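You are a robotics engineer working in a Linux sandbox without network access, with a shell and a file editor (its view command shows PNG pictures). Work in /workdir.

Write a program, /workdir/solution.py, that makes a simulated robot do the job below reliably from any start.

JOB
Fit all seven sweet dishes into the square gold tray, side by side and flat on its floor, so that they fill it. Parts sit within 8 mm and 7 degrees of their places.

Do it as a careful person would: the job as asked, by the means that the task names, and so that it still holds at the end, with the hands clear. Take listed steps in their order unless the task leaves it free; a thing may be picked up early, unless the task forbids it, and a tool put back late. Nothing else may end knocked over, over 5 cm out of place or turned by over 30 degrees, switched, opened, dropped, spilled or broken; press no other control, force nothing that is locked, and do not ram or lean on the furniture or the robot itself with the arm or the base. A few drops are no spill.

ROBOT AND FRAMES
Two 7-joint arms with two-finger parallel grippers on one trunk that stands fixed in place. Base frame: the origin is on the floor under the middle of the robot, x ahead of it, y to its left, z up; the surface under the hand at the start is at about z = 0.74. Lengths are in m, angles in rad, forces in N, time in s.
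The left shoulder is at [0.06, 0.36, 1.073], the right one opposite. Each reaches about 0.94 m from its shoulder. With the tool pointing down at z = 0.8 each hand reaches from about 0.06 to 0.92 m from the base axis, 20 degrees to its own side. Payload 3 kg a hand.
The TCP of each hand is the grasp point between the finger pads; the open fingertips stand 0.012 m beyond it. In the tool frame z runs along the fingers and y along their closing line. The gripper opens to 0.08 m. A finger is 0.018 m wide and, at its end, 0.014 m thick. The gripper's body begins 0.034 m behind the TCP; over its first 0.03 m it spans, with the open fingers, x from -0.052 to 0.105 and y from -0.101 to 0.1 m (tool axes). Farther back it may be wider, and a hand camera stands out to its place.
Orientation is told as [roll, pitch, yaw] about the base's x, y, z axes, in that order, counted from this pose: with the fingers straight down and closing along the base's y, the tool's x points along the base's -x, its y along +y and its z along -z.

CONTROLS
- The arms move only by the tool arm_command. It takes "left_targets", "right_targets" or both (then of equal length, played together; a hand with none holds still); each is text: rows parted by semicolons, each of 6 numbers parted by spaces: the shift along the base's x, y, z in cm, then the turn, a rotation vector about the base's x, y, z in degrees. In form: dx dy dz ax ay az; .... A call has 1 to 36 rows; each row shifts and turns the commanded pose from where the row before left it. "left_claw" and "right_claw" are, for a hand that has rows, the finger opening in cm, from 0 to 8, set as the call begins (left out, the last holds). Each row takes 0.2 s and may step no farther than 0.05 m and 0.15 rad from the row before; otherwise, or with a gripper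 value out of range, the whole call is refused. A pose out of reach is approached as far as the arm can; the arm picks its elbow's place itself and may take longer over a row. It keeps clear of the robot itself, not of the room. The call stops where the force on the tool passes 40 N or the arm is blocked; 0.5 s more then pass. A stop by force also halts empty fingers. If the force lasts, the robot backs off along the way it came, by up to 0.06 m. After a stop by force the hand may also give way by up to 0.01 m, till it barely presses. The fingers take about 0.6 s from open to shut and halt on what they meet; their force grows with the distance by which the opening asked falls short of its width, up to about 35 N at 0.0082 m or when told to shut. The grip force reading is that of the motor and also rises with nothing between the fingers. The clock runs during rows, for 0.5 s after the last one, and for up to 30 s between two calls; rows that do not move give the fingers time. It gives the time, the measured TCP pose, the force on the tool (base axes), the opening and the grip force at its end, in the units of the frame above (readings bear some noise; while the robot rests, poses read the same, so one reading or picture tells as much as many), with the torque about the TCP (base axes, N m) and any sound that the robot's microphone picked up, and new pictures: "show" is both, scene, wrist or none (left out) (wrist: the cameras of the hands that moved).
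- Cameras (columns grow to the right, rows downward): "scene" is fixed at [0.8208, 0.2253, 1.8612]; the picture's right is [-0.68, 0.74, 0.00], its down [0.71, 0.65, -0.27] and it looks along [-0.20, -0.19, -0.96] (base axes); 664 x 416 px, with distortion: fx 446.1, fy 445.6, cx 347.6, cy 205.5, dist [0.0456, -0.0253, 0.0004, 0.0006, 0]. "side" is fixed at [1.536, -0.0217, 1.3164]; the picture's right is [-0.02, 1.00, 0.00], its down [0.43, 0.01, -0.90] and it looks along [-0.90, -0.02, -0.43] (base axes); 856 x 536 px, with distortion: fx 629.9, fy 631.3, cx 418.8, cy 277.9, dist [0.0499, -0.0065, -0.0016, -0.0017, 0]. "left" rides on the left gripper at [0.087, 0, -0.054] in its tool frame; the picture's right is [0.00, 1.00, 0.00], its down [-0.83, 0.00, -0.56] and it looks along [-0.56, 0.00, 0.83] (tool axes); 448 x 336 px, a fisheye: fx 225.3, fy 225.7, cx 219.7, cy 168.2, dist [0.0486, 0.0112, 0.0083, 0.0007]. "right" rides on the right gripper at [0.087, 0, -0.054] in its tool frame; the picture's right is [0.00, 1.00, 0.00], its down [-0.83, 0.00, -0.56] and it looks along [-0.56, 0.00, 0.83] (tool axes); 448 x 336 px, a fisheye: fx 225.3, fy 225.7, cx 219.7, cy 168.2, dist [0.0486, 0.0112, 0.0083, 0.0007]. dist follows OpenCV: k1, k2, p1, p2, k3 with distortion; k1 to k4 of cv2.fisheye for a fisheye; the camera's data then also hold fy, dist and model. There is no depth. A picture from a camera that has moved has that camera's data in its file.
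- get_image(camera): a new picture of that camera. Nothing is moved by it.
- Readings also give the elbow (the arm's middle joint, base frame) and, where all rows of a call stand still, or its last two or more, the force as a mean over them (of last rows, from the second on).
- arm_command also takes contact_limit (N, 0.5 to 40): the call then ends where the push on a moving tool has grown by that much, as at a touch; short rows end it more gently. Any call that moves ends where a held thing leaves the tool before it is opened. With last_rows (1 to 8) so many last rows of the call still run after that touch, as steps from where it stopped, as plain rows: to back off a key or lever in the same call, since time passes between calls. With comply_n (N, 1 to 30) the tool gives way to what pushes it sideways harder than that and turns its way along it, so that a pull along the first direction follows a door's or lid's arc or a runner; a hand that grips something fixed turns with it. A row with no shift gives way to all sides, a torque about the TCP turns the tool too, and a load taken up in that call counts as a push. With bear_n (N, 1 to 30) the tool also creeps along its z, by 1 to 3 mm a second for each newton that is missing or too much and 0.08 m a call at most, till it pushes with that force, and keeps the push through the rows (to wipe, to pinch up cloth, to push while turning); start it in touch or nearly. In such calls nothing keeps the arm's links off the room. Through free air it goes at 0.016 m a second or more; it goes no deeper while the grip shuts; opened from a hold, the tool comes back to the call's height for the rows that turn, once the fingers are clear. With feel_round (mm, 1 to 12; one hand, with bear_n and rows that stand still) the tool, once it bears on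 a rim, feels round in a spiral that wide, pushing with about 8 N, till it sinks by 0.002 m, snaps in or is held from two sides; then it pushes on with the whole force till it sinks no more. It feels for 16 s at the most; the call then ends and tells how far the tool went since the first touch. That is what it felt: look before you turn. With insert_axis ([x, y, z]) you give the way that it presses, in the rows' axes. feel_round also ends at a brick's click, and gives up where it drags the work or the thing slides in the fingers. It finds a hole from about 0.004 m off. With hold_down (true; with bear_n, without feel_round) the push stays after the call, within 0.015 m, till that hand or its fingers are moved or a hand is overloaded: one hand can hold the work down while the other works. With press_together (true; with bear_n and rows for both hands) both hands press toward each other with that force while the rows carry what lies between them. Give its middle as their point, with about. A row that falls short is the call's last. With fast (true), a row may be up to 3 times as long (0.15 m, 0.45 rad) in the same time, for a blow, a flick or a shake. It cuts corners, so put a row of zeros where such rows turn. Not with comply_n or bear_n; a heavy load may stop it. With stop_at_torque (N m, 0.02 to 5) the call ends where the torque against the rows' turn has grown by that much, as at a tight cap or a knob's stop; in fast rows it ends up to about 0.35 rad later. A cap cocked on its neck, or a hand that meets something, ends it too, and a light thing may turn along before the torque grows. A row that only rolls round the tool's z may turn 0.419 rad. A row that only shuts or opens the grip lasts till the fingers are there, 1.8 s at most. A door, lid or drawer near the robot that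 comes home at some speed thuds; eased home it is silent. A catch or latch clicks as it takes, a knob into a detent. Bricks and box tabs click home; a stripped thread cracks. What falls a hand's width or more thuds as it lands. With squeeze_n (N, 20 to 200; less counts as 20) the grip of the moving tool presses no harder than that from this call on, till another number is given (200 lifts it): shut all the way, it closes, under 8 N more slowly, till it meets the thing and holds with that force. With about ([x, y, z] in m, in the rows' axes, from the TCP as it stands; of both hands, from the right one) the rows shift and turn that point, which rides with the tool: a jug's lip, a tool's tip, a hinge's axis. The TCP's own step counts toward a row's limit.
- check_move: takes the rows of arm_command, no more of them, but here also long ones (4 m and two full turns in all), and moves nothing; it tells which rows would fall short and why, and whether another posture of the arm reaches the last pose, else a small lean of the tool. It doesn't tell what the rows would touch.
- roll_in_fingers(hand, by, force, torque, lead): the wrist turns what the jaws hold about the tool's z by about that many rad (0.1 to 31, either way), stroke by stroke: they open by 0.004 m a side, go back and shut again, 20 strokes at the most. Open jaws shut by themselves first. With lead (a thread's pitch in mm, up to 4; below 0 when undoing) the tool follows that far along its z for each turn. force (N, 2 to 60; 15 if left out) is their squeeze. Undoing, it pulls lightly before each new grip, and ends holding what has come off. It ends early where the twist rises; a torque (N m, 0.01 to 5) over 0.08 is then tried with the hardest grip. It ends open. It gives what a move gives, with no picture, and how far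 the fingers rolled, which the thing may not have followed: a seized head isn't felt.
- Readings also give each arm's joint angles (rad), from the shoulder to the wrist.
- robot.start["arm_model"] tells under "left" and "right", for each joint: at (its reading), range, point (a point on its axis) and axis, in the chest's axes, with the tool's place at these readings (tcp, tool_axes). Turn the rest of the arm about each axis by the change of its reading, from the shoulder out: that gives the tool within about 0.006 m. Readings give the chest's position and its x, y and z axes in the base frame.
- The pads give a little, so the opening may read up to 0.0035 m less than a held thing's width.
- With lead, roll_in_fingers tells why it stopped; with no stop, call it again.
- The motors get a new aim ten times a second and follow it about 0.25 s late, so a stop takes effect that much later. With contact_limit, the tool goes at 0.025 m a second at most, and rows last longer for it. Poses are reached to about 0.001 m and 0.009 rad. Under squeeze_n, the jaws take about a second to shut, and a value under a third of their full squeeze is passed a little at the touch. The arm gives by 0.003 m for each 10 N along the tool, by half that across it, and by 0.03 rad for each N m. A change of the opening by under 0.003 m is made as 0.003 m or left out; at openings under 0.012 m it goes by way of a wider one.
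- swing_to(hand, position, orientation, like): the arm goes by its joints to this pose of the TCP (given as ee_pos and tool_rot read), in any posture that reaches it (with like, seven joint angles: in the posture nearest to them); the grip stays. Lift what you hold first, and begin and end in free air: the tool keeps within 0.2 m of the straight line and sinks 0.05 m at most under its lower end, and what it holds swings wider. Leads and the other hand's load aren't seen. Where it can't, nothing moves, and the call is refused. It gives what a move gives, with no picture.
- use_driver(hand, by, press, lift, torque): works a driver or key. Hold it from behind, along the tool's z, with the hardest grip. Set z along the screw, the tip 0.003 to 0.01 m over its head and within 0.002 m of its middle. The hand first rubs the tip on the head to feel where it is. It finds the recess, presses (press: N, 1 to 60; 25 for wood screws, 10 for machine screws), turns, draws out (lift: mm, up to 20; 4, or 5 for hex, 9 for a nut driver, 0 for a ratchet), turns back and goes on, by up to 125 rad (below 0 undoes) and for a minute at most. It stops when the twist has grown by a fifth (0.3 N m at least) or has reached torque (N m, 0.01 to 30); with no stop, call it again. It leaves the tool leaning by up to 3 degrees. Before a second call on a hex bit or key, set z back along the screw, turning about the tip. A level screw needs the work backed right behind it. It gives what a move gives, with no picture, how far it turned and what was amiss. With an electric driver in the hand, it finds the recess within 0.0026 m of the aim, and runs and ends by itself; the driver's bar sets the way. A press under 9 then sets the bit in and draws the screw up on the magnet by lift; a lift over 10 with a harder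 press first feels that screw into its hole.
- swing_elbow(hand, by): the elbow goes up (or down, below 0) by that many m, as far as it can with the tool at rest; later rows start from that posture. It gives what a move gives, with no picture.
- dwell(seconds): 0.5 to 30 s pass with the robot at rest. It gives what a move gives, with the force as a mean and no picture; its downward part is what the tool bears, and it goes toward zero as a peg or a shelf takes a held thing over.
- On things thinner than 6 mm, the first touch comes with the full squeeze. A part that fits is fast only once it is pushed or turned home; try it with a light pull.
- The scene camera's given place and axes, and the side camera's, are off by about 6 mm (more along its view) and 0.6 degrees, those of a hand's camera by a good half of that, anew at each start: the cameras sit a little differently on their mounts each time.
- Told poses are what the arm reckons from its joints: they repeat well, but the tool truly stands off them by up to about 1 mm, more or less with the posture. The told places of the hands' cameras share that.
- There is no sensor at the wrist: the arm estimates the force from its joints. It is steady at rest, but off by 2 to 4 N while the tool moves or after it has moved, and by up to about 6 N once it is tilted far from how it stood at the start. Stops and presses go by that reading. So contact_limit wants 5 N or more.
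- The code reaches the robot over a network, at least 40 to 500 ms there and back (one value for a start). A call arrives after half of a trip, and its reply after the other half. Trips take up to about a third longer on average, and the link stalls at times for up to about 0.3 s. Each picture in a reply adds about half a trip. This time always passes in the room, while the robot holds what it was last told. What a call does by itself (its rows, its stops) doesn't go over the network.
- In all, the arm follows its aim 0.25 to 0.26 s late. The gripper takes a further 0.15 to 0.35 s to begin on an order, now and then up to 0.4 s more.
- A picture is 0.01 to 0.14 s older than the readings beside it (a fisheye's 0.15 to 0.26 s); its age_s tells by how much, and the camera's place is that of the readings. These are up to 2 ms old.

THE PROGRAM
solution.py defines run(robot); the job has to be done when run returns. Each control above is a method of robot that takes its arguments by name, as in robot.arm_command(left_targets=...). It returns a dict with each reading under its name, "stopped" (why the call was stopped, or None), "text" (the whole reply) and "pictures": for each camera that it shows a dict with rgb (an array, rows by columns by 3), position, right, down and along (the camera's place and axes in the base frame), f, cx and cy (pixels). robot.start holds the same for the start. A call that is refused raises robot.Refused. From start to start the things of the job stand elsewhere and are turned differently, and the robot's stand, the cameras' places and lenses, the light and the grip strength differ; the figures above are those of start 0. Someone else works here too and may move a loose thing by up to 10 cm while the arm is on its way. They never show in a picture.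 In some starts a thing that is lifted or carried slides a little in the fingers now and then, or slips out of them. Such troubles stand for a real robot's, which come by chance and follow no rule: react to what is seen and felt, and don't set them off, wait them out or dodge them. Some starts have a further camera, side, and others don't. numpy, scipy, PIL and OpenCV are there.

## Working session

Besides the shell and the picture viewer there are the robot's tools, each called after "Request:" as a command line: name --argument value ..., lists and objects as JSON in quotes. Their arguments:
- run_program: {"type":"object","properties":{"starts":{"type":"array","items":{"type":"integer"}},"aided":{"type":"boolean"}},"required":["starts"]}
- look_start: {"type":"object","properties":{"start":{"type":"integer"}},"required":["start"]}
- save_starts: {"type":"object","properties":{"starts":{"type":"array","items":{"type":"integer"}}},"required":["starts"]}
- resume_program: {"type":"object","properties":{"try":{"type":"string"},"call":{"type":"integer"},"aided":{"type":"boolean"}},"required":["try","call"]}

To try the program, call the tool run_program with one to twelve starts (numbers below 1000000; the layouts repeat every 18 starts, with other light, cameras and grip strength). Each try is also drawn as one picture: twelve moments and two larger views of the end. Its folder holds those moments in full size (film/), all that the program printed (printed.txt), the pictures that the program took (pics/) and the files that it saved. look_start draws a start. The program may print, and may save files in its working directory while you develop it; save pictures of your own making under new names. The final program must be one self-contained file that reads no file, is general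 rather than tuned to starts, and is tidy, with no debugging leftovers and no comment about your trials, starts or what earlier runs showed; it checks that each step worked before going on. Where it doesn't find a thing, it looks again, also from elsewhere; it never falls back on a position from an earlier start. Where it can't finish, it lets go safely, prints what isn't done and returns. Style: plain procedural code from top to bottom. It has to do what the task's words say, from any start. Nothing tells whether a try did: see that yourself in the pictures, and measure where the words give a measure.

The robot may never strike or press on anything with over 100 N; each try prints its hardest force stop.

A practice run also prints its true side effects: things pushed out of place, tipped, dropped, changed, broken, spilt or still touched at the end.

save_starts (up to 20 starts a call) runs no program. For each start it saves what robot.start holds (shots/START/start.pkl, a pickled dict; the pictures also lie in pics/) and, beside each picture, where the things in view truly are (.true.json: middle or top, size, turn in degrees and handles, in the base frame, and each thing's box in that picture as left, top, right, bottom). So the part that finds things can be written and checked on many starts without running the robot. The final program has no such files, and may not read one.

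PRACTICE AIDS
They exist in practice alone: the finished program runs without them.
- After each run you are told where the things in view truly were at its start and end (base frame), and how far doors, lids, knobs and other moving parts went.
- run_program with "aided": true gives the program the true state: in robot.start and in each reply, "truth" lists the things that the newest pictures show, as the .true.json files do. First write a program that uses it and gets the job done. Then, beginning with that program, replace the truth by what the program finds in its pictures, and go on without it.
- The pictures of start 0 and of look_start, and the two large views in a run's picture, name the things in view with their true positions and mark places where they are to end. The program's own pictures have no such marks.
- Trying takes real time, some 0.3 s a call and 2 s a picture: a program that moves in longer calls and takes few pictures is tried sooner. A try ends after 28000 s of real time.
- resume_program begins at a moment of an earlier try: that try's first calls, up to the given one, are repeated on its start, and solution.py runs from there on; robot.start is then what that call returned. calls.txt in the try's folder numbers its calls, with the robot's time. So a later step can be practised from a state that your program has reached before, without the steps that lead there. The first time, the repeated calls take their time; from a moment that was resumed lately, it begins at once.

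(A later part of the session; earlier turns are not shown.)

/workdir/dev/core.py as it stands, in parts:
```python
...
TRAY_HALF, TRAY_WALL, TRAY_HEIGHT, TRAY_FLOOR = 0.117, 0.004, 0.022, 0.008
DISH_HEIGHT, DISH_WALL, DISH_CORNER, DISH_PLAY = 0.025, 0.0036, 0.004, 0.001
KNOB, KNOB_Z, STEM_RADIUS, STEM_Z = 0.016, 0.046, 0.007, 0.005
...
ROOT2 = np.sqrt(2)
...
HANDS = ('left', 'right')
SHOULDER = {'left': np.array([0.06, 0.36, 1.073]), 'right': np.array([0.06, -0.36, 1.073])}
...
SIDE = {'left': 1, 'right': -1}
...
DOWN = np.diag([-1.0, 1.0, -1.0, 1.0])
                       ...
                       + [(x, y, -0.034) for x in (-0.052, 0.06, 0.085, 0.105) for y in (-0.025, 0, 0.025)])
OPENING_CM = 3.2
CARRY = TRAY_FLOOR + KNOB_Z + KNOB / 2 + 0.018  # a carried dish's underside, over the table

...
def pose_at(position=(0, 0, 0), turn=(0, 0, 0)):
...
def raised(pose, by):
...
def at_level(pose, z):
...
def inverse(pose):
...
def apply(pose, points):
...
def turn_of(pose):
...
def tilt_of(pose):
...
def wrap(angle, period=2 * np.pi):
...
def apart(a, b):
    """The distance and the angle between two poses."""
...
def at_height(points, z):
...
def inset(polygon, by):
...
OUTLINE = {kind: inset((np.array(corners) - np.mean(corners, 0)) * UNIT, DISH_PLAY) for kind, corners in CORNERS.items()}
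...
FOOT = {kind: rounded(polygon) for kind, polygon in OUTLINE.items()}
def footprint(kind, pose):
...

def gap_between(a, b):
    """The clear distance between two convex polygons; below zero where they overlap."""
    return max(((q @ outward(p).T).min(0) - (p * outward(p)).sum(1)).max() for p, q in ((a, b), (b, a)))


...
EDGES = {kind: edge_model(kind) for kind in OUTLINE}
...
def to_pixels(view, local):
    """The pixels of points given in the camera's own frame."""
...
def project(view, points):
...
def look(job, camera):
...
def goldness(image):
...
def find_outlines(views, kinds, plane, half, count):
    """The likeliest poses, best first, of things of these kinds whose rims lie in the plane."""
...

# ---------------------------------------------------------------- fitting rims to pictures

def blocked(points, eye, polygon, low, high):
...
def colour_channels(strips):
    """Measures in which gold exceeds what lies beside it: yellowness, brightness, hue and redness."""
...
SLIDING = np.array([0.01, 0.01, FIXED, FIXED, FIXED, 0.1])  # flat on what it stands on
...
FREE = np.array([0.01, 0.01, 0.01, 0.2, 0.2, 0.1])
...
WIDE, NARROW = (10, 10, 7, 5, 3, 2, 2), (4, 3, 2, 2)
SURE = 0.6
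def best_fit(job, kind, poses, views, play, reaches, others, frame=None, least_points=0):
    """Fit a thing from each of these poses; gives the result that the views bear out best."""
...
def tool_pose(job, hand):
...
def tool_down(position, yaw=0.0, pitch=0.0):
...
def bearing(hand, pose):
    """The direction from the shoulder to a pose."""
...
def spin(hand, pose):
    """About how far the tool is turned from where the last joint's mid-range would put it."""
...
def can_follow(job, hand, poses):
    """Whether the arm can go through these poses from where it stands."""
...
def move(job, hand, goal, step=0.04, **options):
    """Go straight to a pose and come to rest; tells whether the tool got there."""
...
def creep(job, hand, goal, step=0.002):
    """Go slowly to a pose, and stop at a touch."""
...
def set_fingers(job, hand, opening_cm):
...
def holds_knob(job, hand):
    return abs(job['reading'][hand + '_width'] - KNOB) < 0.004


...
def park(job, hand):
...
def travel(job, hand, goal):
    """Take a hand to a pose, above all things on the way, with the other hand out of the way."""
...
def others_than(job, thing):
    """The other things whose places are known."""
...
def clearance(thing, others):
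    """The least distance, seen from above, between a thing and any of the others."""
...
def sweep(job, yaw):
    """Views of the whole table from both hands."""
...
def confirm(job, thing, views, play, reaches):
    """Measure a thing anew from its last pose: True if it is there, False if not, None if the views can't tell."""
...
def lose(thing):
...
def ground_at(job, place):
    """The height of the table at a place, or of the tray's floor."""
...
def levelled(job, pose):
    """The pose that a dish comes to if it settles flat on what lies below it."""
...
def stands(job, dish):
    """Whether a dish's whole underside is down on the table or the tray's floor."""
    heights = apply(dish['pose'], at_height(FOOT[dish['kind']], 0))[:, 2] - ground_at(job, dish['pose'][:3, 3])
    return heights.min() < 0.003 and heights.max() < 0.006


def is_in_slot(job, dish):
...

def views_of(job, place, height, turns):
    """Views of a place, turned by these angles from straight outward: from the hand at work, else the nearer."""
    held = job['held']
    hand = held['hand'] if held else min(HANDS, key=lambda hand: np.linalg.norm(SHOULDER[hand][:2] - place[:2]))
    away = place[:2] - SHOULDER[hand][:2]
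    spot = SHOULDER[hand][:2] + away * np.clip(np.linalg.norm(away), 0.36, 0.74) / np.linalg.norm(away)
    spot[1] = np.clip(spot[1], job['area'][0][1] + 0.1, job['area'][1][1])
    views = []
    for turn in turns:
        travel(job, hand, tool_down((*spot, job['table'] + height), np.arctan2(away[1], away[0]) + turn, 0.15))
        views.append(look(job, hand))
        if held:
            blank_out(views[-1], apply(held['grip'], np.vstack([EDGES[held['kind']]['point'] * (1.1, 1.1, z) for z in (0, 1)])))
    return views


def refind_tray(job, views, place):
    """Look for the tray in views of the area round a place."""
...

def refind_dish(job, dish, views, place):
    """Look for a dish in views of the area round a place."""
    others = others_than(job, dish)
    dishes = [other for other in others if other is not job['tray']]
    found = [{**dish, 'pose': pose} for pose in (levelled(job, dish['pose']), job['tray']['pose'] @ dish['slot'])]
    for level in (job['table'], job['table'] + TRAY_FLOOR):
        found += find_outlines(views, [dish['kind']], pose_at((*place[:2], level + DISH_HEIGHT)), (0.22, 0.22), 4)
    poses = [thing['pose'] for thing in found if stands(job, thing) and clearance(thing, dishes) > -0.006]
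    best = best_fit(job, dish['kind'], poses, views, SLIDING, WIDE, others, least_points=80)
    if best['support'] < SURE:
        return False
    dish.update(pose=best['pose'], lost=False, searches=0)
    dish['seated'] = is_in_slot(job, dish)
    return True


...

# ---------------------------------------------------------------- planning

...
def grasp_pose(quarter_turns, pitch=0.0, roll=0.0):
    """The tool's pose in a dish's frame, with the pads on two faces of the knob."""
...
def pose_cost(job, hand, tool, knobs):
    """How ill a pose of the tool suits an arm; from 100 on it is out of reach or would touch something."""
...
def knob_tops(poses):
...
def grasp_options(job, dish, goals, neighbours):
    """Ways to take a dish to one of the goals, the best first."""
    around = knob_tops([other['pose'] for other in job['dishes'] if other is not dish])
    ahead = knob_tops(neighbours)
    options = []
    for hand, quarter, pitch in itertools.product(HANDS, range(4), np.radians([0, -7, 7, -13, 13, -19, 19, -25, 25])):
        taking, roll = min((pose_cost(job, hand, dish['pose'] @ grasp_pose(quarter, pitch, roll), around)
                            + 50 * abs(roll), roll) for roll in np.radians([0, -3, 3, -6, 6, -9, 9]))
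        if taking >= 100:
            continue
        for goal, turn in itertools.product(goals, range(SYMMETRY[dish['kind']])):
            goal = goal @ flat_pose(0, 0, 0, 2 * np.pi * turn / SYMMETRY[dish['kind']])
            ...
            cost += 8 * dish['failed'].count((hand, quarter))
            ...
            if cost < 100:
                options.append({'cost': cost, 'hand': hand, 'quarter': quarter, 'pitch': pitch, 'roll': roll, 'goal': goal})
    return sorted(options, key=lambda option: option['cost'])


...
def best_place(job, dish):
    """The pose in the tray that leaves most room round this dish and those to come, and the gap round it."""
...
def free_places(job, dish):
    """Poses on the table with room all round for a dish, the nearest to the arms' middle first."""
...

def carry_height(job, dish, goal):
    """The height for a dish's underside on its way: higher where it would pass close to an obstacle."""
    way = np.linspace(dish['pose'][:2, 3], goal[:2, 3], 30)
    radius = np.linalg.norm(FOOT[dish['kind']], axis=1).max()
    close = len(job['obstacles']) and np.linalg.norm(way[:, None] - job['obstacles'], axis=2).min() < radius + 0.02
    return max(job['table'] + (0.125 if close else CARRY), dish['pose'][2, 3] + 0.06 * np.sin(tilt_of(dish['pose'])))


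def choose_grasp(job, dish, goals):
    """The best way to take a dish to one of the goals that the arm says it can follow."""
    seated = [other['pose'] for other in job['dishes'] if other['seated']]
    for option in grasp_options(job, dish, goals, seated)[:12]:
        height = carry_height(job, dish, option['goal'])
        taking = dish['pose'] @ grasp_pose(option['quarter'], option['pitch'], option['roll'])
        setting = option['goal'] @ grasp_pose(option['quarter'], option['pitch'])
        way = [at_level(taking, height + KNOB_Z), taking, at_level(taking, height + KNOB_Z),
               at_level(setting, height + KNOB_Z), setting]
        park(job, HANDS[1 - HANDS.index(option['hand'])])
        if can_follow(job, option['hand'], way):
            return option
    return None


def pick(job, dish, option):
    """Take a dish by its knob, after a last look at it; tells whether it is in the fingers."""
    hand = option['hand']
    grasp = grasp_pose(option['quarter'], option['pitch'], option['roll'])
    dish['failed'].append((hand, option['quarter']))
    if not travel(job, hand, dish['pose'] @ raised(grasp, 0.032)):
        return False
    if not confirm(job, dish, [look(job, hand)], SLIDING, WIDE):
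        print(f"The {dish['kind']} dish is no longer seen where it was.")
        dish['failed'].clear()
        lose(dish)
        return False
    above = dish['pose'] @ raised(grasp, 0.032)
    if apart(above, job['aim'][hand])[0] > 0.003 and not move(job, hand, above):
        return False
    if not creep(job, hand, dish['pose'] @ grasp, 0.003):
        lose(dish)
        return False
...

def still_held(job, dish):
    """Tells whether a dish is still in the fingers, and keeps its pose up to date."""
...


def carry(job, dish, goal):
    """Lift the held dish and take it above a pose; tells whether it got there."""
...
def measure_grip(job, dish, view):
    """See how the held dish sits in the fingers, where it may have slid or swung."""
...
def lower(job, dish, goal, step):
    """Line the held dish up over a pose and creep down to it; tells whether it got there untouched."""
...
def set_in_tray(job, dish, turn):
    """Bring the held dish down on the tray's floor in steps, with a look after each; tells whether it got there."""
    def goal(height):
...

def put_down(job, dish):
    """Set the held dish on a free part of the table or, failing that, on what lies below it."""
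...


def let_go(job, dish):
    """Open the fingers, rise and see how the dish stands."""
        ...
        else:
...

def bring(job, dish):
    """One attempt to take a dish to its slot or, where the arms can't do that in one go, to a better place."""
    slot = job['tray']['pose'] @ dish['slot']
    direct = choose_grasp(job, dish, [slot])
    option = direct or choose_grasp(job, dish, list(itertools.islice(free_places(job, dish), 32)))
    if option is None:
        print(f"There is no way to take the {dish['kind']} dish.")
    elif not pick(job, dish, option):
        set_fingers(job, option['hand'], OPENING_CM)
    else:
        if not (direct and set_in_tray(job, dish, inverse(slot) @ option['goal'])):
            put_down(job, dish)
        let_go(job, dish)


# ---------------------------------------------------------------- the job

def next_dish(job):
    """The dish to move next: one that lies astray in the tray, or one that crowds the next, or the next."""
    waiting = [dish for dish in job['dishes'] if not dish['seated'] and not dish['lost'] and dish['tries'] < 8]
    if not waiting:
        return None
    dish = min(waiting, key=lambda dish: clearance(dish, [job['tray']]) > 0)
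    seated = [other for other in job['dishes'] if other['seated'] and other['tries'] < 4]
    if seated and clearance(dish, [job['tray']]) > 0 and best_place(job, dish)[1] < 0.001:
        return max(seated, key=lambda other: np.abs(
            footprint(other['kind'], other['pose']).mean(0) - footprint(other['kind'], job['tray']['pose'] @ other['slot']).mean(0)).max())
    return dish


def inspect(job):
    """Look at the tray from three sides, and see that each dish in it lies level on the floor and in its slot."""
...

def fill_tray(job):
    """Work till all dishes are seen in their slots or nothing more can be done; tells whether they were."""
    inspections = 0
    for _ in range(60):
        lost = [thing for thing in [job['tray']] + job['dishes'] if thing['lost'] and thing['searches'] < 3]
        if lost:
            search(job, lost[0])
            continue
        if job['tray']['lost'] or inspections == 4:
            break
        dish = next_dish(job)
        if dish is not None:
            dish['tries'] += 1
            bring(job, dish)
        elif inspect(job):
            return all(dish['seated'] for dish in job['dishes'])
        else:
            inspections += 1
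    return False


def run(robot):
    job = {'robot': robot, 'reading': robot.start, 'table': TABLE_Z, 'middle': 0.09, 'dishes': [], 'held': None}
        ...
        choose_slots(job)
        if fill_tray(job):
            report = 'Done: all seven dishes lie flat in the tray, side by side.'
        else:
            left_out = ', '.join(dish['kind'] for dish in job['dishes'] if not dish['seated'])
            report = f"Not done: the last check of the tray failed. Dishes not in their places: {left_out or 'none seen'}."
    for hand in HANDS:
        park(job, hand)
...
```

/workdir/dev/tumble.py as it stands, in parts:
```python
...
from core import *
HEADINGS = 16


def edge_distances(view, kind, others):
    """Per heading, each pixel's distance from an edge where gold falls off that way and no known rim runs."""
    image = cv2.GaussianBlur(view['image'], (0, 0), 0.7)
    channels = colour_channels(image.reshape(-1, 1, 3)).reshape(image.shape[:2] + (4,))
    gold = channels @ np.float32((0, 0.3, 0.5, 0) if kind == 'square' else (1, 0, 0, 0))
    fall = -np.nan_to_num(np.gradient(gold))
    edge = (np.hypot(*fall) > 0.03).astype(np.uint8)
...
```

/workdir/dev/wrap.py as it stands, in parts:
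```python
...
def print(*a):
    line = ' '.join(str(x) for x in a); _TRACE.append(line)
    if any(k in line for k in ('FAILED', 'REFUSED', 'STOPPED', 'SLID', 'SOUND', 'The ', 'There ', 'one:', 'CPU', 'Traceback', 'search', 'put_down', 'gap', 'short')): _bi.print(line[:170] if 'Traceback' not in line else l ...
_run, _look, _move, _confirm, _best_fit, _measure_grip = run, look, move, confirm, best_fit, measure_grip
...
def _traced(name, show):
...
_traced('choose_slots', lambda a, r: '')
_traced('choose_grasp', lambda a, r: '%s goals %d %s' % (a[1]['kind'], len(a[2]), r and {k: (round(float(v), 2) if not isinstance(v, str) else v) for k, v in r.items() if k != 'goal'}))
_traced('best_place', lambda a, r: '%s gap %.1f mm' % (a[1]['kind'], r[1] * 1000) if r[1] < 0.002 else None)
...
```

View /workdir/runs/015_start104/film.png

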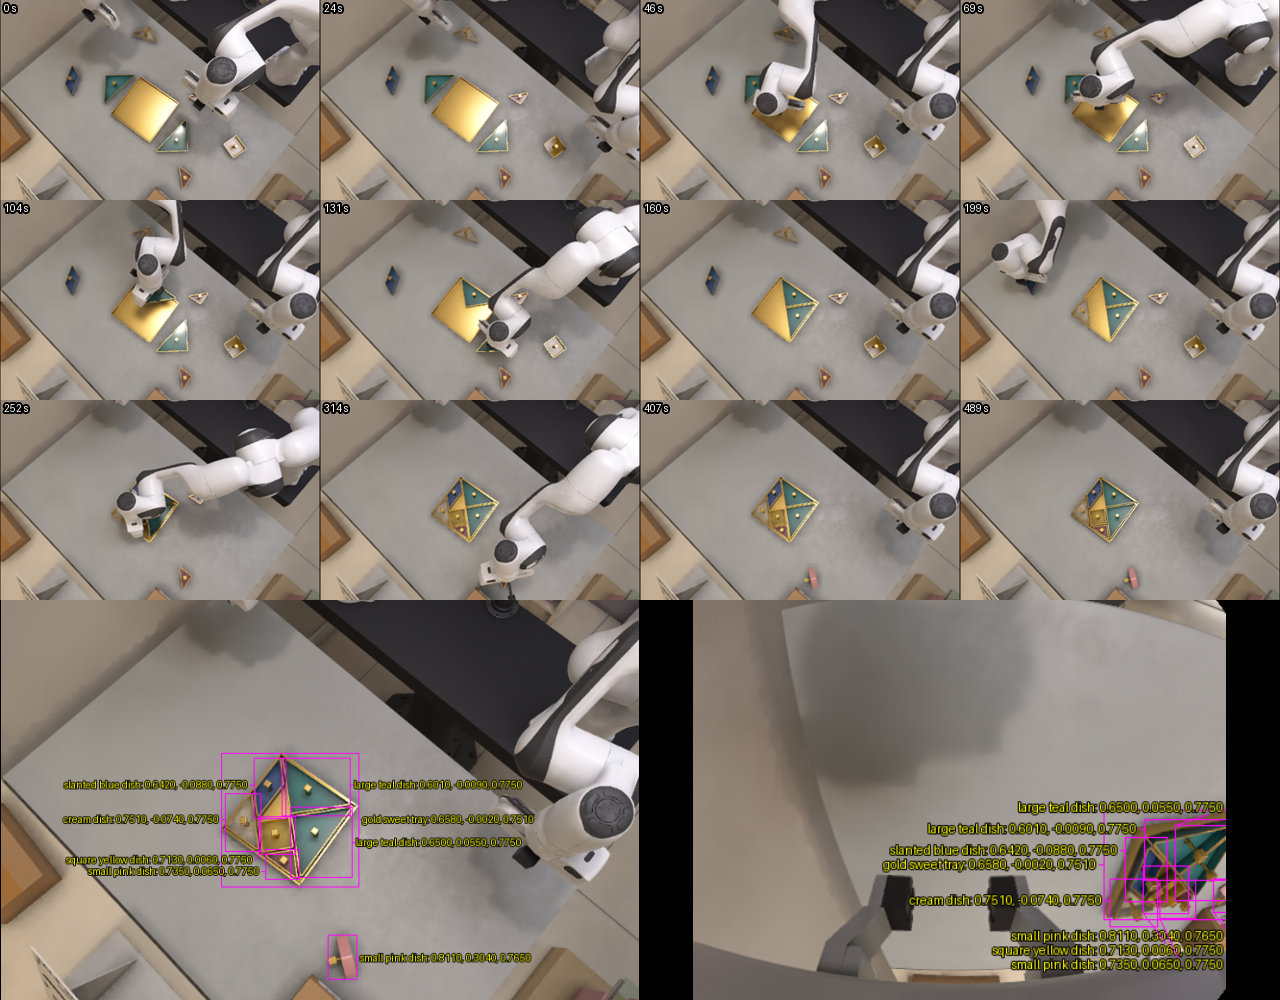

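```bash
cd /workdir/runs/015_start104 && ls . pics | head -120 | tr '\n' ' '; tail -110 calls.txt | cut -c1-150
```

```text
.: calls.txt film film.png pics printed.txt solution.py  pics: 000_left.json 000_left.png 000_right.json 000_right.png 000_scene.json 000_scene.png 000_side.json 000_side.png 007_left.json 007_left.png 010_left.json 010_left.png 014_left.json 014_left.png 018_left.json 018_left.png 023_right.json 023_right.png 026_right.json 026_right.png 030_right.json 030_right.png 034_right.json 034_right.png 039_right.json 039_right.png 043_right.json 043_right.png 048_right.json 048_right.png 053_left.json 053_left.png 057_left.json 057_left.png 062_left.json 062_left.png 063_scene.json 063_scene.png 069_right.json 069_right.png 076_right.json 076_right.png 079_right.json 079_right.png 083_right.json 083_right.png 087_right.json 087_right.png 094_left.json 094_left.png 101_left.json 101_left.png 104_left.json 104_left.png 108_left.json 108_left.png 111_left.json 111_left.png 118_right.json 118_right.png 124_right.json 124_right.png 128_right.json 128_right.png 131_right.json 131_right.png 134_right.json 134_right.png 140_right.json 140_right.png 146_right.json 146_right.png 149_right.json 149_right.png 153_right.json 153_right.png 156_right.json 156_right.png 163_left.json 163_left.png 169_left.json 169_left.png 172_left.json 172_left.png 175_left.json 175_left.png 179_left.json 179_left.png 184_left.json 184_left.png 190_left.json 190_left.png 193_left.json 193_left.png 197_left.json 197_left.png 200_left.json 200_left.png 205_left.json 205_left.png 214_left.json 214_left.png 217_left.json 217_left.png 222_left.json 222_left.png 230_left.json 230_left.png 234_left.json 234_left.png 237_left.json 169 286.2 s check_move
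170 287.6 s arm_command
171 289.4 s swing_to
172 290.8 s arm_command
173 291.0 s get_image
174 294.3 s arm_command
175 295.8 s arm_command
176 297.1 s arm_command
177 298.5 s arm_command
178 299.9 s arm_command
179 303.1 s swing_to
180 304.4 s arm_command
181 304.6 s get_image
182 307.2 s swing_to
183 308.5 s arm_command
184 308.6 s get_image
185 310.3 s check_move
186 314.4 s swing_to
187 315.9 s arm_command
188 316.1 s get_image
189 319.4 s arm_command
190 320.7 s arm_command
191 322.4 s arm_command
192 323.7 s arm_command
193 325.2 s arm_command
194 327.7 s swing_to
195 328.9 s arm_command
196 329.1 s get_image
197 331.8 s swing_to
198 333.0 s arm_command
199 333.2 s get_image
200 337.9 s swing_to
201 339.1 s arm_command
202 339.3 s get_image
203 342.0 s swing_to
204 343.2 s arm_command
205 343.4 s get_image
206 346.1 s swing_to
207 347.3 s arm_command
208 347.4 s get_image
209 351.4 s swing_to
210 352.7 s arm_command
211 352.8 s get_image
212 354.9 s swing_to
213 356.2 s arm_command
214 356.3 s get_image
215 358.7 s swing_to
216 360.8 s arm_command
217 360.9 s get_image
218 363.0 s swing_to
219 364.3 s arm_command
220 364.5 s get_image
221 366.8 s swing_to
222 369.1 s swing_to
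223 371.1 s arm_command
224 371.2 s get_image
225 373.4 s swing_to
226 374.6 s arm_command
227 374.8 s get_image
228 376.2 s swing_to
229 377.5 s arm_command
230 377.6 s get_image
231 379.9 s swing_to
232 381.2 s arm_command
233 381.3 s get_image
234 407.0 s swing_to
235 410.0 s swing_to
236 411.3 s arm_command
237 411.4 s get_image
238 414.1 s swing_to
239 415.4 s arm_command
240 415.5 s get_image
241 418.2 s swing_to
242 419.5 s arm_command
243 419.6 s get_image
244 423.0 s swing_to
245 424.3 s arm_command
246 424.5 s get_image
247 427.4 s swing_to
248 429.4 s arm_command
249 429.5 s get_image
250 431.3 s swing_to
251 432.6 s arm_command
252 432.7 s get_image
253 434.9 s swing_to
254 436.2 s arm_command
255 436.4 s get_image
256 438.6 s swing_to
257 440.3 s swing_to
258 441.5 s arm_command
259 441.7 s get_image
260 443.9 s swing_to
261 445.1 s arm_command
262 445.5 s get_image
263 447.7 s swing_to
264 449.7 s arm_command
265 449.9 s get_image
266 452.1 s swing_to
267 453.3 s arm_command
268 453.5 s get_image
269 475.9 s swing_to
270 477.1 s arm_command
271 477.3 s get_image
272 479.7 s swing_to
273 480.9 s arm_command
274 481.1 s get_image
275 483.5 s swing_to
276 484.8 s arm_command
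277 484.9 s get_image
278 489.2 s swing_to
```

```bash
cd /workdir/dev && python - <<'E'
import re
s=open('tumble.py').read()
s=s.replace("""    channels = colour_channels(image.reshape(-1, 1, 3)).reshape(image.shape[:2] + (4,))
    gold = channels @ np.float32((0, 0.3, 0.5, 0) if kind == 'square' else (1, 0, 0, 0))
""","""    gold = MEASURE(image, kind)
""").replace("HEADINGS = 16","""HEADINGS = 16
import os
MEASURE = {'g': lambda im, kind: goldness(im),
           'l': lambda im, kind: 0.6 * np.log(im[..., 0] + 0.1) if kind == 'square' else goldness(im),
           'r': lambda im, kind: (im[..., 0] - 0.6 * im[..., 2]) / np.sqrt(im.mean(-1) + 0.1) / 1.5}[os.environ.get('M', 'g')]""")
open('tumble.py','w').write(s)
E
for m in g l r; do echo == $m; M=$m OMP_NUM_THREADS=1 python t_tumble.py 014 2>&1 | cut -c5-130; done
```

```text
== g
start18 16 large views 2 true tilt 6: sup 0.92 n 433 tilt 5.8 err [ 0.  0. -1.]  2.2s+1.5s
start18 102 slanted views 5 true tilt 90: sup 0.33 n 109 tilt 29.5 err [ 148. -225.   -8.]  4.2s+3.4s
start19 16 large views 5 true tilt 16: sup 1.00 n 1357 tilt 17.1 err [-0. -1.  1.]  3.7s+4.7s
start20 29 medium views 5 true tilt 22: sup 0.99 n 889 tilt 23.5 err [ 1.  0. -1.]  3.6s+3.8s
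start20 54 slanted views 5 true tilt 47: sup 0.98 n 576 tilt 47.9 err [1. 1. 1.]  4.4s+2.6s
start20 79 square views 5 true tilt 29: sup 0.49 n 99 tilt 89.2 err [-40. -69.  -6.]  4.5s+2.3s
start21 24 large views 5 true tilt 15: sup 0.99 n 1013 tilt 15.6 err [-0.  1. -1.]  3.8s+3.4s
start21 49 medium views 5 true tilt 18: sup 0.90 n 674 tilt 18.0 err [-0.  0.  1.]  3.8s+2.7s
start21 95 slanted views 5 true tilt 39: sup 0.97 n 505 tilt 39.5 err [-0.  1. -0.]  4.8s+2.0s
start22 34 slanted views 5 true tilt 90: sup 0.36 n 155 tilt 76.2 err [-31.  22.  12.]  4.3s+2.3s
start23 31 slanted views 5 true tilt 66: sup 1.00 n 234 tilt 65.5 err [ 0. -1.  2.]  4.7s+2.3s
start24 16 large views 2 true tilt 17: sup 1.00 n 536 tilt 17.6 err [-0. -0. -1.]  2.0s+1.9s
start24 75 large views 2 true tilt 5: sup 1.00 n 398 tilt 5.3 err [-0. -0.  0.]  2.2s+1.4s
start24 120 medium views 2 true tilt 28: sup 1.00 n 366 tilt 27.5 err [-0. -0. -2.]  1.8s+1.3s
start25 49 small views 5 true tilt 90: sup 0.38 n 143 tilt 75.2 err [  1. -69.  72.]  4.0s+3.6s
== l
start18 16 large views 2 true tilt 6: sup 0.92 n 433 tilt 5.8 err [ 0.  0. -1.]  2.2s+1.7s
start18 102 slanted views 5 true tilt 90: sup 0.33 n 109 tilt 29.5 err [ 148. -225.   -8.]  4.8s+3.9s
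start19 16 large views 5 true tilt 16: sup 1.00 n 1357 tilt 17.1 err [-0. -1.  1.]  4.0s+4.7s
start20 29 medium views 5 true tilt 22: sup 0.99 n 889 tilt 23.5 err [ 1.  0. -1.]  3.4s+3.8s
start20 54 slanted views 5 true tilt 47: sup 0.98 n 576 tilt 47.9 err [1. 1. 1.]  4.7s+2.5s
start20 79 square views 5 true tilt 29: sup 0.80 n 841 tilt 29.5 err [-0.  1.  1.]  4.2s+3.7s
start21 24 large views 5 true tilt 15: sup 0.99 n 1013 tilt 15.6 err [-0.  1. -1.]  3.5s+2.4s
start21 49 medium views 5 true tilt 18: sup 0.90 n 674 tilt 18.0 err [-0.  0.  1.]  3.3s+2.9s
start21 95 slanted views 5 true tilt 39: sup 0.97 n 505 tilt 39.5 err [-0.  1. -0.]  4.7s+2.0s
start22 34 slanted views 5 true tilt 90: sup 0.36 n 155 tilt 76.2 err [-31.  22.  12.]  5.0s+2.4s
start23 31 slanted views 5 true tilt 66: sup 1.00 n 234 tilt 65.5 err [ 0. -1.  2.]  4.4s+2.4s
start24 16 large views 2 true tilt 17: sup 1.00 n 536 tilt 17.6 err [-0. -0. -1.]  2.3s+1.9s
start24 75 large views 2 true tilt 5: sup 1.00 n 398 tilt 5.3 err [-0. -0.  0.]  1.9s+1.4s
start24 120 medium views 2 true tilt 28: sup 1.00 n 366 tilt 27.5 err [-0. -0. -2.]  2.3s+1.2s
start25 49 small views 5 true tilt 90: sup 0.38 n 143 tilt 75.2 err [  1. -69.  72.]  3.7s+3.3s
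== r
start18 16 large views 2 true tilt 6: sup 0.92 n 433 tilt 5.8 err [ 0.  0. -1.]  2.2s+1.6s
start18 102 slanted views 5 true tilt 90: sup 0.96 n 97 tilt 63.2 err [ 70. -84.  84.]  4.7s+3.8s
start19 16 large views 5 true tilt 16: sup 1.00 n 1357 tilt 17.1 err [-0. -1.  1.]  3.8s+5.2s
start20 29 medium views 5 true tilt 22: sup 0.99 n 889 tilt 23.6 err [ 1.  0. -1.]  3.8s+4.1s
start20 54 slanted views 5 true tilt 47: sup 0.98 n 576 tilt 47.9 err [1. 1. 1.]  5.2s+2.9s
start20 79 square views 5 true tilt 29: sup 0.63 n 331 tilt 8.4 err [ -80. -271.   24.]  4.3s+2.1s
start21 24 large views 5 true tilt 15: sup 0.99 n 1013 tilt 15.6 err [-0.  1. -1.]  4.1s+3.6s
start21 49 medium views 5 true tilt 18: sup 0.91 n 674 tilt 18.0 err [-0.  0.  1.]  4.1s+2.7s
start21 95 slanted views 5 true tilt 39: sup 0.97 n 505 tilt 39.6 err [-0.  1. -0.]  5.2s+2.8s
start22 34 slanted views 5 true tilt 90: sup 0.21 n 440 tilt 62.9 err [-19.  18.   7.]  4.8s+2.1s
start23 31 slanted views 5 true tilt 66: sup 1.00 n 234 tilt 65.2 err [ 0. -0.  1.]  4.9s+2.3s
start24 16 large views 2 true tilt 17: sup 1.00 n 536 tilt 17.6 err [-0. -0. -1.]  2.1s+2.1s
start24 75 large views 2 true tilt 5: sup 1.00 n 398 tilt 5.3 err [-0. -0.  0.]  2.2s+1.7s
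start24 120 medium views 2 true tilt 28: sup 1.00 n 366 tilt 27.5 err [-0. -0. -2.]  2.4s+1.5s
start25 49 small views 5 true tilt 90: sup 0.50 n 103 tilt 90.1 err [  10. -161.    9.]  4.1s+3.1s
```

```bash
cd /workdir/dev && python - <<'E'
s=open('core.py').read()
def rep(a,b,n=1):
    global s
    assert s.count(a)==n,(a,s.count(a))
    s=s.replace(a,b)

rep("""OPENING_CM = 3.2
""","""# The body, the camera and the two open fingers, as boxes in the tool frame.
HAND_BOXES = np.array([[(-0.035, -0.101, -0.13), (0.035, 0.101, -0.034)], [(-0.052, -0.025, -0.13), (0.105, 0.025, -0.034)],
                       [(-0.009, 0.016, -0.034), (0.009, 0.034, 0.012)], [(-0.009, -0.034, -0.034), (0.009, -0.016, 0.012)]])
OPENING_CM = 3.2
""")

rep('''def gap_between(a, b):''','''def underside(kind, pose):
    """The heights of a dish's lowest and highest corners."""
    heights = apply(pose, at_height(FOOT[kind], 0))[:, 2]
    return np.array([heights.min(), heights.max()])


def gap_between(a, b):''')

rep('''# ---------------------------------------------------------------- fitting rims to pictures
''','''HEADINGS = 16


def edge_distances(view, kind, others):
    """Per heading, each pixel's distance from an edge where gold falls off that way and no known rim runs."""
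    image = cv2.GaussianBlur(view['image'], (0, 0), 0.7)
    gold = 0.6 * np.log(image[..., 0] + 0.1) if kind == 'square' else goldness(image)
    fall = -np.nan_to_num(np.gradient(gold))
    edge = (np.hypot(*fall) > 0.03).astype(np.uint8)
    for other in others:
        for pixel in project(view, apply(other['pose'], EDGES[other['kind']]['point'])).round().astype(int).tolist():
            cv2.circle(edge, pixel, 2, 0, -1)
    turns = np.abs(wrap(np.arctan2(*fall) - 2 * np.pi / HEADINGS * np.arange(HEADINGS)[:, None, None]))
    distances = [cv2.distanceTransform(1 - edge * (turn < 0.3), cv2.DIST_L2, 3) for turn in turns]
    return np.where(np.isfinite(gold), distances, np.float32(np.nan))


def rim_scores(kind, turns, middles, views, distances, leeway):
    """How near the rim's inner edge comes to edges in the pictures, for many poses at once."""
    polygon = inset(OUTLINE[kind], DISH_WALL)
    rim = np.float32(at_height(np.linspace(polygon, np.roll(polygon, -1, 0), 7, axis=1)[:, 1:-1].reshape(-1, 2), 0))
    axes = np.float32(turns.as_matrix())
    total, count = np.zeros((2, len(axes), len(polygon)), np.float32)
    for view, distance in zip(views, distances):
        rays = np.float32(view['pose'][:3, 3] - middles)
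        facing = np.flatnonzero((rays * axes[:, :, 2]).sum(1) > 0.35 * np.linalg.norm(rays, axis=1))
        local = (rim @ axes[facing].transpose(0, 2, 1) - rays[facing, None]) @ np.float32(view['pose'][:3, :3])
        x, y = to_pixels(view, local).reshape(len(facing), len(polygon), 5, 2).transpose(3, 0, 1, 2)
        inward = np.arctan2(x[..., :1] - x[..., -1:], y[..., -1:] - y[..., :1])
        offsets = distance[(inward * HEADINGS / (2 * np.pi)).round().astype(int) % HEADINGS,
                           (y + 0.5).astype(int).clip(0, distance.shape[1] - 1),
                           (x + 0.5).astype(int).clip(0, distance.shape[2] - 1)]
        total[facing] += np.nan_to_num((1 - offsets / leeway).clip(0)).sum(2)
        count[facing] += np.isfinite(offsets).sum(2)
    sides = total / (count + 2)
    return sides.mean(1) + sides.min(1)


def tumbled_poses(views, kind, others, place, count=300000):
    """Likely poses of a dish that leans or lies near a place on the table: many guesses, refined in rounds."""
    random = np.random.default_rng(len(views))
    distances = [edge_distances(view, kind, others) for view in views]
    turns = Rotation.from_euler('ZYZ', random.random((count, 3)) * (2 * np.pi, 1.7, 2 * np.pi))
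    corners = np.vstack([at_height(OUTLINE[kind], z) for z in (-DISH_HEIGHT, 0)])
    heights = place[2] - (turns.as_matrix()[:, 2] @ corners.T).min(1) + 0.03 * random.random(count) ** 2
    middles = np.column_stack([random.normal(place[:2], 0.06, (count, 2)), heights])
    scores = rim_scores(kind, turns, middles, views, distances, 16)
    for keep, leeway in np.repeat([(3000, 12), (1500, 9), (800, 7), (400, 5), (200, 4), (100, 3)], 2, 0):
        parents = np.repeat(np.argsort(-scores)[:keep], 12)
        shake = random.normal(size=(len(parents), 6)) * leeway * np.repeat((0.0004, 0.008), 3)
        shake[::12] = 0
        turns, middles = Rotation.from_rotvec(shake[:, 3:]) * turns[parents], middles[parents] + shake[:, :3]
        scores = rim_scores(kind, turns, middles, views, distances, leeway)
        best = 12 * np.arange(keep) + scores.reshape(keep, 12).argmax(1)
        turns, middles, scores = turns[best], middles[best], scores[best]
    best = np.argsort(-scores)[:25]
    return [pose_at(middle, turn) @ pose_at((0, 0, -DISH_HEIGHT)) for middle, turn in zip(middles[best], turns[best].as_rotvec())]


# ---------------------------------------------------------------- fitting rims to pictures
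''')

rep("""    return abs(job['reading'][hand + '_width'] - KNOB) < 0.004
""","""    return KNOB - 0.004 < job['reading'][hand + '_width'] < KNOB * ROOT2 + 0.001
""")

rep('''    heights = apply(dish['pose'], at_height(FOOT[dish['kind']], 0))[:, 2] - ground_at(job, dish['pose'][:3, 3])
    return heights.min() < 0.003 and heights.max() < 0.006
''','''    low, high = underside(dish['kind'], dish['pose']) - ground_at(job, dish['pose'][:3, 3])
    return low < 0.003 and high < 0.006 and high - low < 0.007
''')

rep('''def views_of(job, place, height, turns):
    """Views of a place, turned by these angles from straight outward: from the hand at work, else the nearer."""
    held = job['held']
    hand = held['hand'] if held else min(HANDS, key=lambda hand: np.linalg.norm(SHOULDER[hand][:2] - place[:2]))
    away = place[:2] - SHOULDER[hand][:2]
    spot = SHOULDER[hand][:2] + away * np.clip(np.linalg.norm(away), 0.36, 0.74) / np.linalg.norm(away)
    spot[1] = np.clip(spot[1], job['area'][0][1] + 0.1, job['area'][1][1])
    views = []
    for turn in turns:
        travel(job, hand, tool_down((*spot, job['table'] + height), np.arctan2(away[1], away[0]) + turn, 0.15))
''','''def views_of(job, place, height, turns, back=0.0):
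    """Views of a place, turned by these angles from straight outward: from the hand at work, else the nearer.

    With `back`, the hand stands that far off and sees the place more from the side.
    """
    held = job['held']
    hand = held['hand'] if held else min(HANDS, key=lambda hand: np.linalg.norm(SHOULDER[hand][:2] - place[:2]))
    views = []
    for yaw in bearing(hand, pose_at(place)) + SIDE[hand] * np.array(turns):
        away = place[:2] - back * np.array([np.cos(yaw), np.sin(yaw)]) - SHOULDER[hand][:2]
        spot = SHOULDER[hand][:2] + away * np.clip(np.linalg.norm(away), 0.36, 0.74) / np.linalg.norm(away)
        spot[1] = np.clip(spot[1], job['area'][0][1] + 0.1, job['area'][1][1])
        travel(job, hand, tool_down((*spot, job['table'] + height), yaw, 0.15 - 4 * back))
''')

a=s.index("def refind_dish("); b=s.index("# ---------------------------------------------------------------- planning")
s=s[:a]+'''def refind_dish(job, dish, views, place, tumbled):
    """Look for a dish in views of the area round a place: standing flat or, if asked, lying any way."""
    kind, others = dish['kind'], others_than(job, dish)
    dishes = [other for other in others if other is not job['tray']]
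    found = [{**dish, 'pose': pose} for pose in (levelled(job, dish['pose']), job['tray']['pose'] @ dish['slot'])]
    for level in (job['table'], job['table'] + TRAY_FLOOR):
        found += find_outlines(views, [kind], pose_at((*place[:2], level + DISH_HEIGHT)), (0.22, 0.22), 4)
    poses = [thing['pose'] for thing in found if stands(job, thing) and clearance(thing, dishes) > -0.006]
    best = best_fit(job, kind, poses, views, SLIDING, WIDE, others, least_points=80)
    poses = [best['pose']] if best['points'] else []
    if tumbled and best['support'] < 0.9:
        poses += tumbled_poses(views, kind, others, (*place[:2], job['table']))
    tilted = best_fit(job, kind, poses, views, FREE, NARROW * 2, others, least_points=120)
    if (tilted['support'] > max(best['support'], 0.7) and not stands(job, tilted)
            and -0.004 < underside(kind, tilted['pose'])[0] - job['table'] < 0.04
            and all(apart(tilted['pose'], other['pose'])[0] > 0.02 for other in dishes)):
        print(f"The {kind} dish is seen tilted by {np.degrees(tilt_of(tilted['pose'])):.0f} degrees.")
        best = tilted
    if best['support'] < SURE:
        return False
    dish.update(pose=best['pose'], lost=False, searches=0)
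    dish['seated'] = is_in_slot(job, dish)
    return True


def search(job, thing):
    """Look for a lost thing: the first time from above its last place, then from all round it, then everywhere."""
    def refind(views, place, tumbled=True):
        return refind_tray(job, views, place) if thing is job['tray'] else refind_dish(job, thing, views, place, tumbled)

    thing['searches'] += 1
    place = thing['pose'][:3, 3]
    if thing['searches'] == 1:
        return refind(views_of(job, place, 0.21, (-0.7, 0.7)), place)
    if job['held']:
        return refind(views_of(job, place, 0.21, (-1.4, 0, 1.4)), place)
    if thing['searches'] % 2 == 0:
        return refind(views_of(job, place, 0.18, np.linspace(-3.3, 1.75, 7), 0.04 * thing['searches'] ** 0.5 + 0.02), place)
    views = sweep(job, 0.2 * (thing['searches'] - 3))
    return any(refind(views, np.array([x, y]), False) for x in (0.42, 0.6, 0.78) for y in (-0.4, -0.18, 0.04, 0.26, 0.48))


'''+s[b:]

rep("""                options.append({'cost': cost, 'hand': hand, 'quarter': quarter, 'pitch': pitch, 'roll': roll, 'goal': goal})
    return sorted(options, key=lambda option: option['cost'])
""","""                options.append({'cost': cost, 'hand': hand, 'quarter': quarter, 'goal': goal,
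                                'grasp': grasp_pose(quarter, pitch, roll), 'hold': grasp_pose(quarter, pitch)})
    return sorted(options, key=lambda option: option['cost'])


def headroom(job, tool, dish, rims):
    \"\"\"How clear the open hand stays, coming straight down to a pose: of the table, other knobs and these rims.\"\"\"
    points = np.vstack([apply(thing['pose'], EDGES[thing['kind']]['point']) for thing in rims]
                       + knob_tops([other['pose'] for other in job['dishes'] if other is not dish]))
    local = np.vstack([apply(inverse(raised(tool, by)), points) for by in np.arange(0, 0.1, 0.01)])[:, None]
    corners = np.array([corner for box in HAND_BOXES for corner in itertools.product(*box.T)])
    return min(np.maximum(HAND_BOXES[:, 0] - local, local - HAND_BOXES[:, 1]).max(2).min(),
               apply(tool, corners)[:, 2].min() - ground_at(job, tool[:3, 3]))


def righting_options(job, dish):
    \"\"\"Ways to take a dish that leans or lies on its side, by two faces or two edges of its knob, the best first.\"\"\"
    options = []
    for quarter, pitch in itertools.product(np.arange(0, 4, 0.5), np.radians(range(-60, 81, 5))):
        grasp = grasp_pose(quarter, pitch) @ pose_at((0, 0, -0.003))
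        tool = dish['pose'] @ grasp
        room = headroom(job, tool, dish, [job['tray']] + job['dishes']) if tilt_of(tool @ DOWN) < 0.7 else 0
        for hand in HANDS:
            cost = pose_cost(job, hand, tool, []) + 5 * tilt_of(tool @ DOWN) ** 2 + 3 * (pitch - 0.2) ** 2
            cost += 3 * (quarter % 1) + 8 * dish['failed'].count((hand, quarter)) + 5 * max(0, 1 - room / 0.01)
            if room > 0.002 and cost < 100:
                options.append({'cost': cost, 'hand': hand, 'quarter': quarter, 'grasp': grasp, 'hold': grasp})
    return sorted(options, key=lambda option: option['cost'])
""")

a=s.index("def carry_height("); b=s.index("def still_held(")
s=s[:a]+'''def carry_height(job, dish, goal):
    """The height for a dish's origin on its way: more where it hangs tilted or would pass close to an obstacle."""
    way = np.linspace(dish['pose'][:2, 3], goal[:2, 3], 30)
    radius = np.linalg.norm(FOOT[dish['kind']], axis=1).max()
    close = len(job['obstacles']) and np.linalg.norm(way[:, None] - job['obstacles'], axis=2).min() < radius + 0.02
    return job['table'] + (0.125 if close else CARRY) + radius * np.sin(min(tilt_of(dish['pose']), np.pi / 2))


def choose_grasp(job, dish, options):
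    """The best of these ways to take a dish, and bring it to its goal, that the arm says it can follow."""
    for option in options[:12]:
        height = carry_height(job, dish, option.get('goal', dish['pose'])) + KNOB_Z
        taking = dish['pose'] @ option['grasp']
        way = [at_level(taking, height), taking, at_level(taking, height)]
        if 'goal' in option:
            way += [at_level(option['goal'] @ option['hold'], height), option['goal'] @ option['hold']]
        park(job, HANDS[1 - HANDS.index(option['hand'])])
        if can_follow(job, option['hand'], way):
            return option
    return None


def pick(job, dish, option):
    """Take a dish by its knob, after a last look at it; tells whether it is in the fingers."""
    hand, grasp, flat = option['hand'], option['grasp'], stands(job, dish)
    dish['failed'].append((hand, option['quarter']))
    if not travel(job, hand, raised(dish['pose'] @ grasp, 0.032)):
        return False
    seen = confirm(job, dish, [look(job, hand)], *((SLIDING, WIDE) if flat else (FREE / 10, NARROW)))
    if seen is False or flat and not seen:
        print(f"The {dish['kind']} dish is no longer seen where it was.")
        dish['failed'].clear()
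        lose(dish)
        return False
    above = raised(dish['pose'] @ grasp, 0.032)
    if apart(above, job['aim'][hand])[0] > 0.003 and not move(job, hand, above):
        return False
    if not creep(job, hand, dish['pose'] @ grasp, 0.003):
        lose(dish)
        return False
    error = inverse(tool_pose(job, hand)) @ dish['pose'] @ grasp
    set_fingers(job, hand, 0)
    if not holds_knob(job, hand):
        lose(dish)
        return False
    # The pads centre the knob and square it up; only what lies in their plane is left of the error.
    error = pose_at(error[:3, 3] * (1, 0, 1), turn_of(error) * (0, 1, 0))
    dish.update(hand=hand, grip=error @ inverse(option['hold']), seated=False, failed=[])
    job['held'] = dish
    return True


'''+s[b:]

a=s.index("def put_down("); b=s.index("def let_go(")
s=s[:a]+'''def leaning(dish, place):
    """The pose in which to let the held dish go on a place: flat, or on one edge if the hand would lie too low."""
    tool = place @ inverse(dish['grip'])
    pitch = np.arctan2(tool[2, 0], -tool[2, 2])
    pose = pose_at(place[:3, 3], tool[:3, 1] * (np.clip(pitch, -0.5, 0.8) - pitch)) @ pose_at(turn=turn_of(place))
    return raised(pose, place[2, 3] - underside(dish['kind'], pose)[0])


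def put_down(job, dish):
    """Set the held dish on a free part of the table or, failing that, on what lies below it."""
    hand, tried = dish['hand'], []
    for place in itertools.islice(free_places(job, dish), 200):
        if len(tried) == 4 or not still_held(job, dish):
            break
        tool = leaning(dish, place) @ inverse(dish['grip'])
        if (all(apart(place, other)[0] > 0.07 for other in tried) and pose_cost(job, hand, tool, []) < 3
                and headroom(job, tool, dish, others_than(job, dish)) > 0.005
                and can_follow(job, hand, [raised(tool, CARRY), tool])):
            tried.append(place)
            if carry(job, dish, leaning(dish, place)):
                measure_grip(job, dish, look(job, hand))
                lower(job, dish, raised(leaning(dish, place), -0.0003), 0.003)
                if still_held(job, dish) and underside(dish['kind'], dish['pose'])[0] < job['table'] + 0.006:
                    return
    if still_held(job, dish):
        lower(job, dish, leaning(dish, levelled(job, dish['pose'])), 0.002)


'''+s[b:]

a=s.index("def bring("); b=s.index("# ---------------------------------------------------------------- the job")
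s=s[:a]+'''def bring(job, dish):
    """One attempt to take a dish to its slot. If it is tilted, or the arms can't, it goes to a free place first."""
    slot = job['tray']['pose'] @ dish['slot']
    seated = [other['pose'] for other in job['dishes'] if other['seated']]
    if stands(job, dish):
        direct = choose_grasp(job, dish, grasp_options(job, dish, [slot], seated))
        places = [] if direct else list(itertools.islice(free_places(job, dish), 32))
        option = direct or choose_grasp(job, dish, grasp_options(job, dish, places, seated))
    else:
        direct, option = None, choose_grasp(job, dish, righting_options(job, dish))
    if option is None:
        print(f"There is no way to take the {dish['kind']} dish.")
    elif not pick(job, dish, option):
        set_fingers(job, option['hand'], OPENING_CM)
    else:
        if not (direct and set_in_tray(job, dish, inverse(slot) @ option['goal'])):
            put_down(job, dish)
        let_go(job, dish)


'''+s[b:]

rep('''    """The dish to move next: one that lies astray in the tray, or one that crowds the next, or the next."""
    waiting = [dish for dish in job['dishes'] if not dish['seated'] and not dish['lost'] and dish['tries'] < 8]
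    if not waiting:
        return None
    dish = min(waiting, key=lambda dish: clearance(dish, [job['tray']]) > 0)
    seated = [other for other in job['dishes'] if other['seated'] and other['tries'] < 4]
    if seated and clearance(dish, [job['tray']]) > 0 and best_place(job, dish)[1] < 0.001:
        return max(seated, key=lambda other: np.abs(
            footprint(other['kind'], other['pose']).mean(0) - footprint(other['kind'], job['tray']['pose'] @ other['slot']).mean(0)).max())
    return dish
''','''    """The dish to move next: one that is tilted or astray in the tray, or one that crowds the next, or the next."""
    waiting = [dish for dish in job['dishes'] if not dish['seated']]
    if not waiting:
        return None
    dish = min(waiting, key=lambda dish: (stands(job, dish), clearance(dish, [job['tray']]) > 0))
    seated = [other for other in job['dishes'] if other['seated'] and other['tries'] < 4]
    if seated and stands(job, dish) and clearance(dish, [job['tray']]) > 0 and best_place(job, dish)[1] < 0.001:
        return max(seated, key=lambda other: apart(other['pose'], job['tray']['pose'] @ other['slot'])[0])
    return dish
''')

a=s.index("def fill_tray("); b=s.index("def run(")
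s=s[:a]+'''def fill_tray(job):
    """Work till all dishes are seen in their slots; gives None then, else what kept the job from being finished."""
    inspections = 0
    while inspections < 5:
        for thing in [job['tray']] + job['dishes']:
            if thing['lost'] and not any(search(job, thing) for _ in range(5)):
                return 'the tray is not found' if thing is job['tray'] else f"the {thing['kind']} dish is not found"
        dish = next_dish(job)
        if dish is None:
            inspections += 1
            if inspect(job):
                return None
        elif dish['tries'] < 8:
            dish['tries'] += 1
            bring(job, dish)
        else:
            return f"the {dish['kind']} dish could not be put in its slot"
    return 'not all dishes are seen flat in their slots'


'''+s[b:]
rep('''        if fill_tray(job):
            report = 'Done: all seven dishes lie flat in the tray, side by side.'
        else:
            left_out = ', '.join(dish['kind'] for dish in job['dishes'] if not dish['seated'])
            report = f"Not done: the last check of the tray failed. Dishes not in their places: {left_out or 'none seen'}."
''','''        hindrance = fill_tray(job)
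        left_out = ', '.join(dish['kind'] for dish in job['dishes'] if not dish['seated'])
        report = (f'Not done: {hindrance}. Dishes not in their places: {left_out}.' if hindrance
                  else 'Done: all seven dishes lie flat in the tray, side by side.')
''')
open('core.py','w').write(s)

w=open('wrap.py').read()
w=w.replace("""_traced('choose_grasp', lambda a, r: '%s goals %d %s' % (a[1]['kind'], len(a[2]), r and {k: (round(float(v), 2) if not isinstance(v, str) else v) for k, v in r.items() if k != 'goal'}))""",
"""_traced('choose_grasp', lambda a, r: '%s options %d %s' % (a[1]['kind'], len(a[2]), r and '%s q %.1f cost %.1f pitch %.0f lean %.0f spin %.0f' % (r['hand'], r['quarter'], r['cost'], np.degrees(np.arctan2(r['hold'][2, 0], -r['hold'][2, 2])), np.degrees(tilt_of(a[1]['pose'] @ r['grasp'] @ DOWN)), np.degrees(spin(r['hand'], a[1]['pose'] @ r['grasp'])))))""")
w=w.replace("'search', 'put_down', 'gap', 'short'","'gap'")
open('wrap.py','w').write(w)
E
python -c "import core"; grep -n "searches" core.py
```

```text
771:            dishes.append({**dish, 'lost': False, 'seated': False, 'tries': 0, 'searches': 0, 'failed': []})
793:    job['tray'] = tray = {**tray, 'lost': False, 'searches': 0}
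910:    job['tray'].update(lost=False, searches=0)
934:    dish.update(pose=best['pose'], lost=False, searches=0)
944:    thing['searches'] += 1
946:    if thing['searches'] == 1:
950:    if thing['searches'] % 2 == 0:
951:        return refind(views_of(job, place, 0.18, np.linspace(-3.3, 1.75, 7), 0.04 * thing['searches'] ** 0.5 + 0.02), place)
952:    views = sweep(job, 0.2 * (thing['searches'] - 3))
1214:        if not still_held(job, dish) or any(other['lost'] and other['searches'] == 0 for other in job['dishes']):
```

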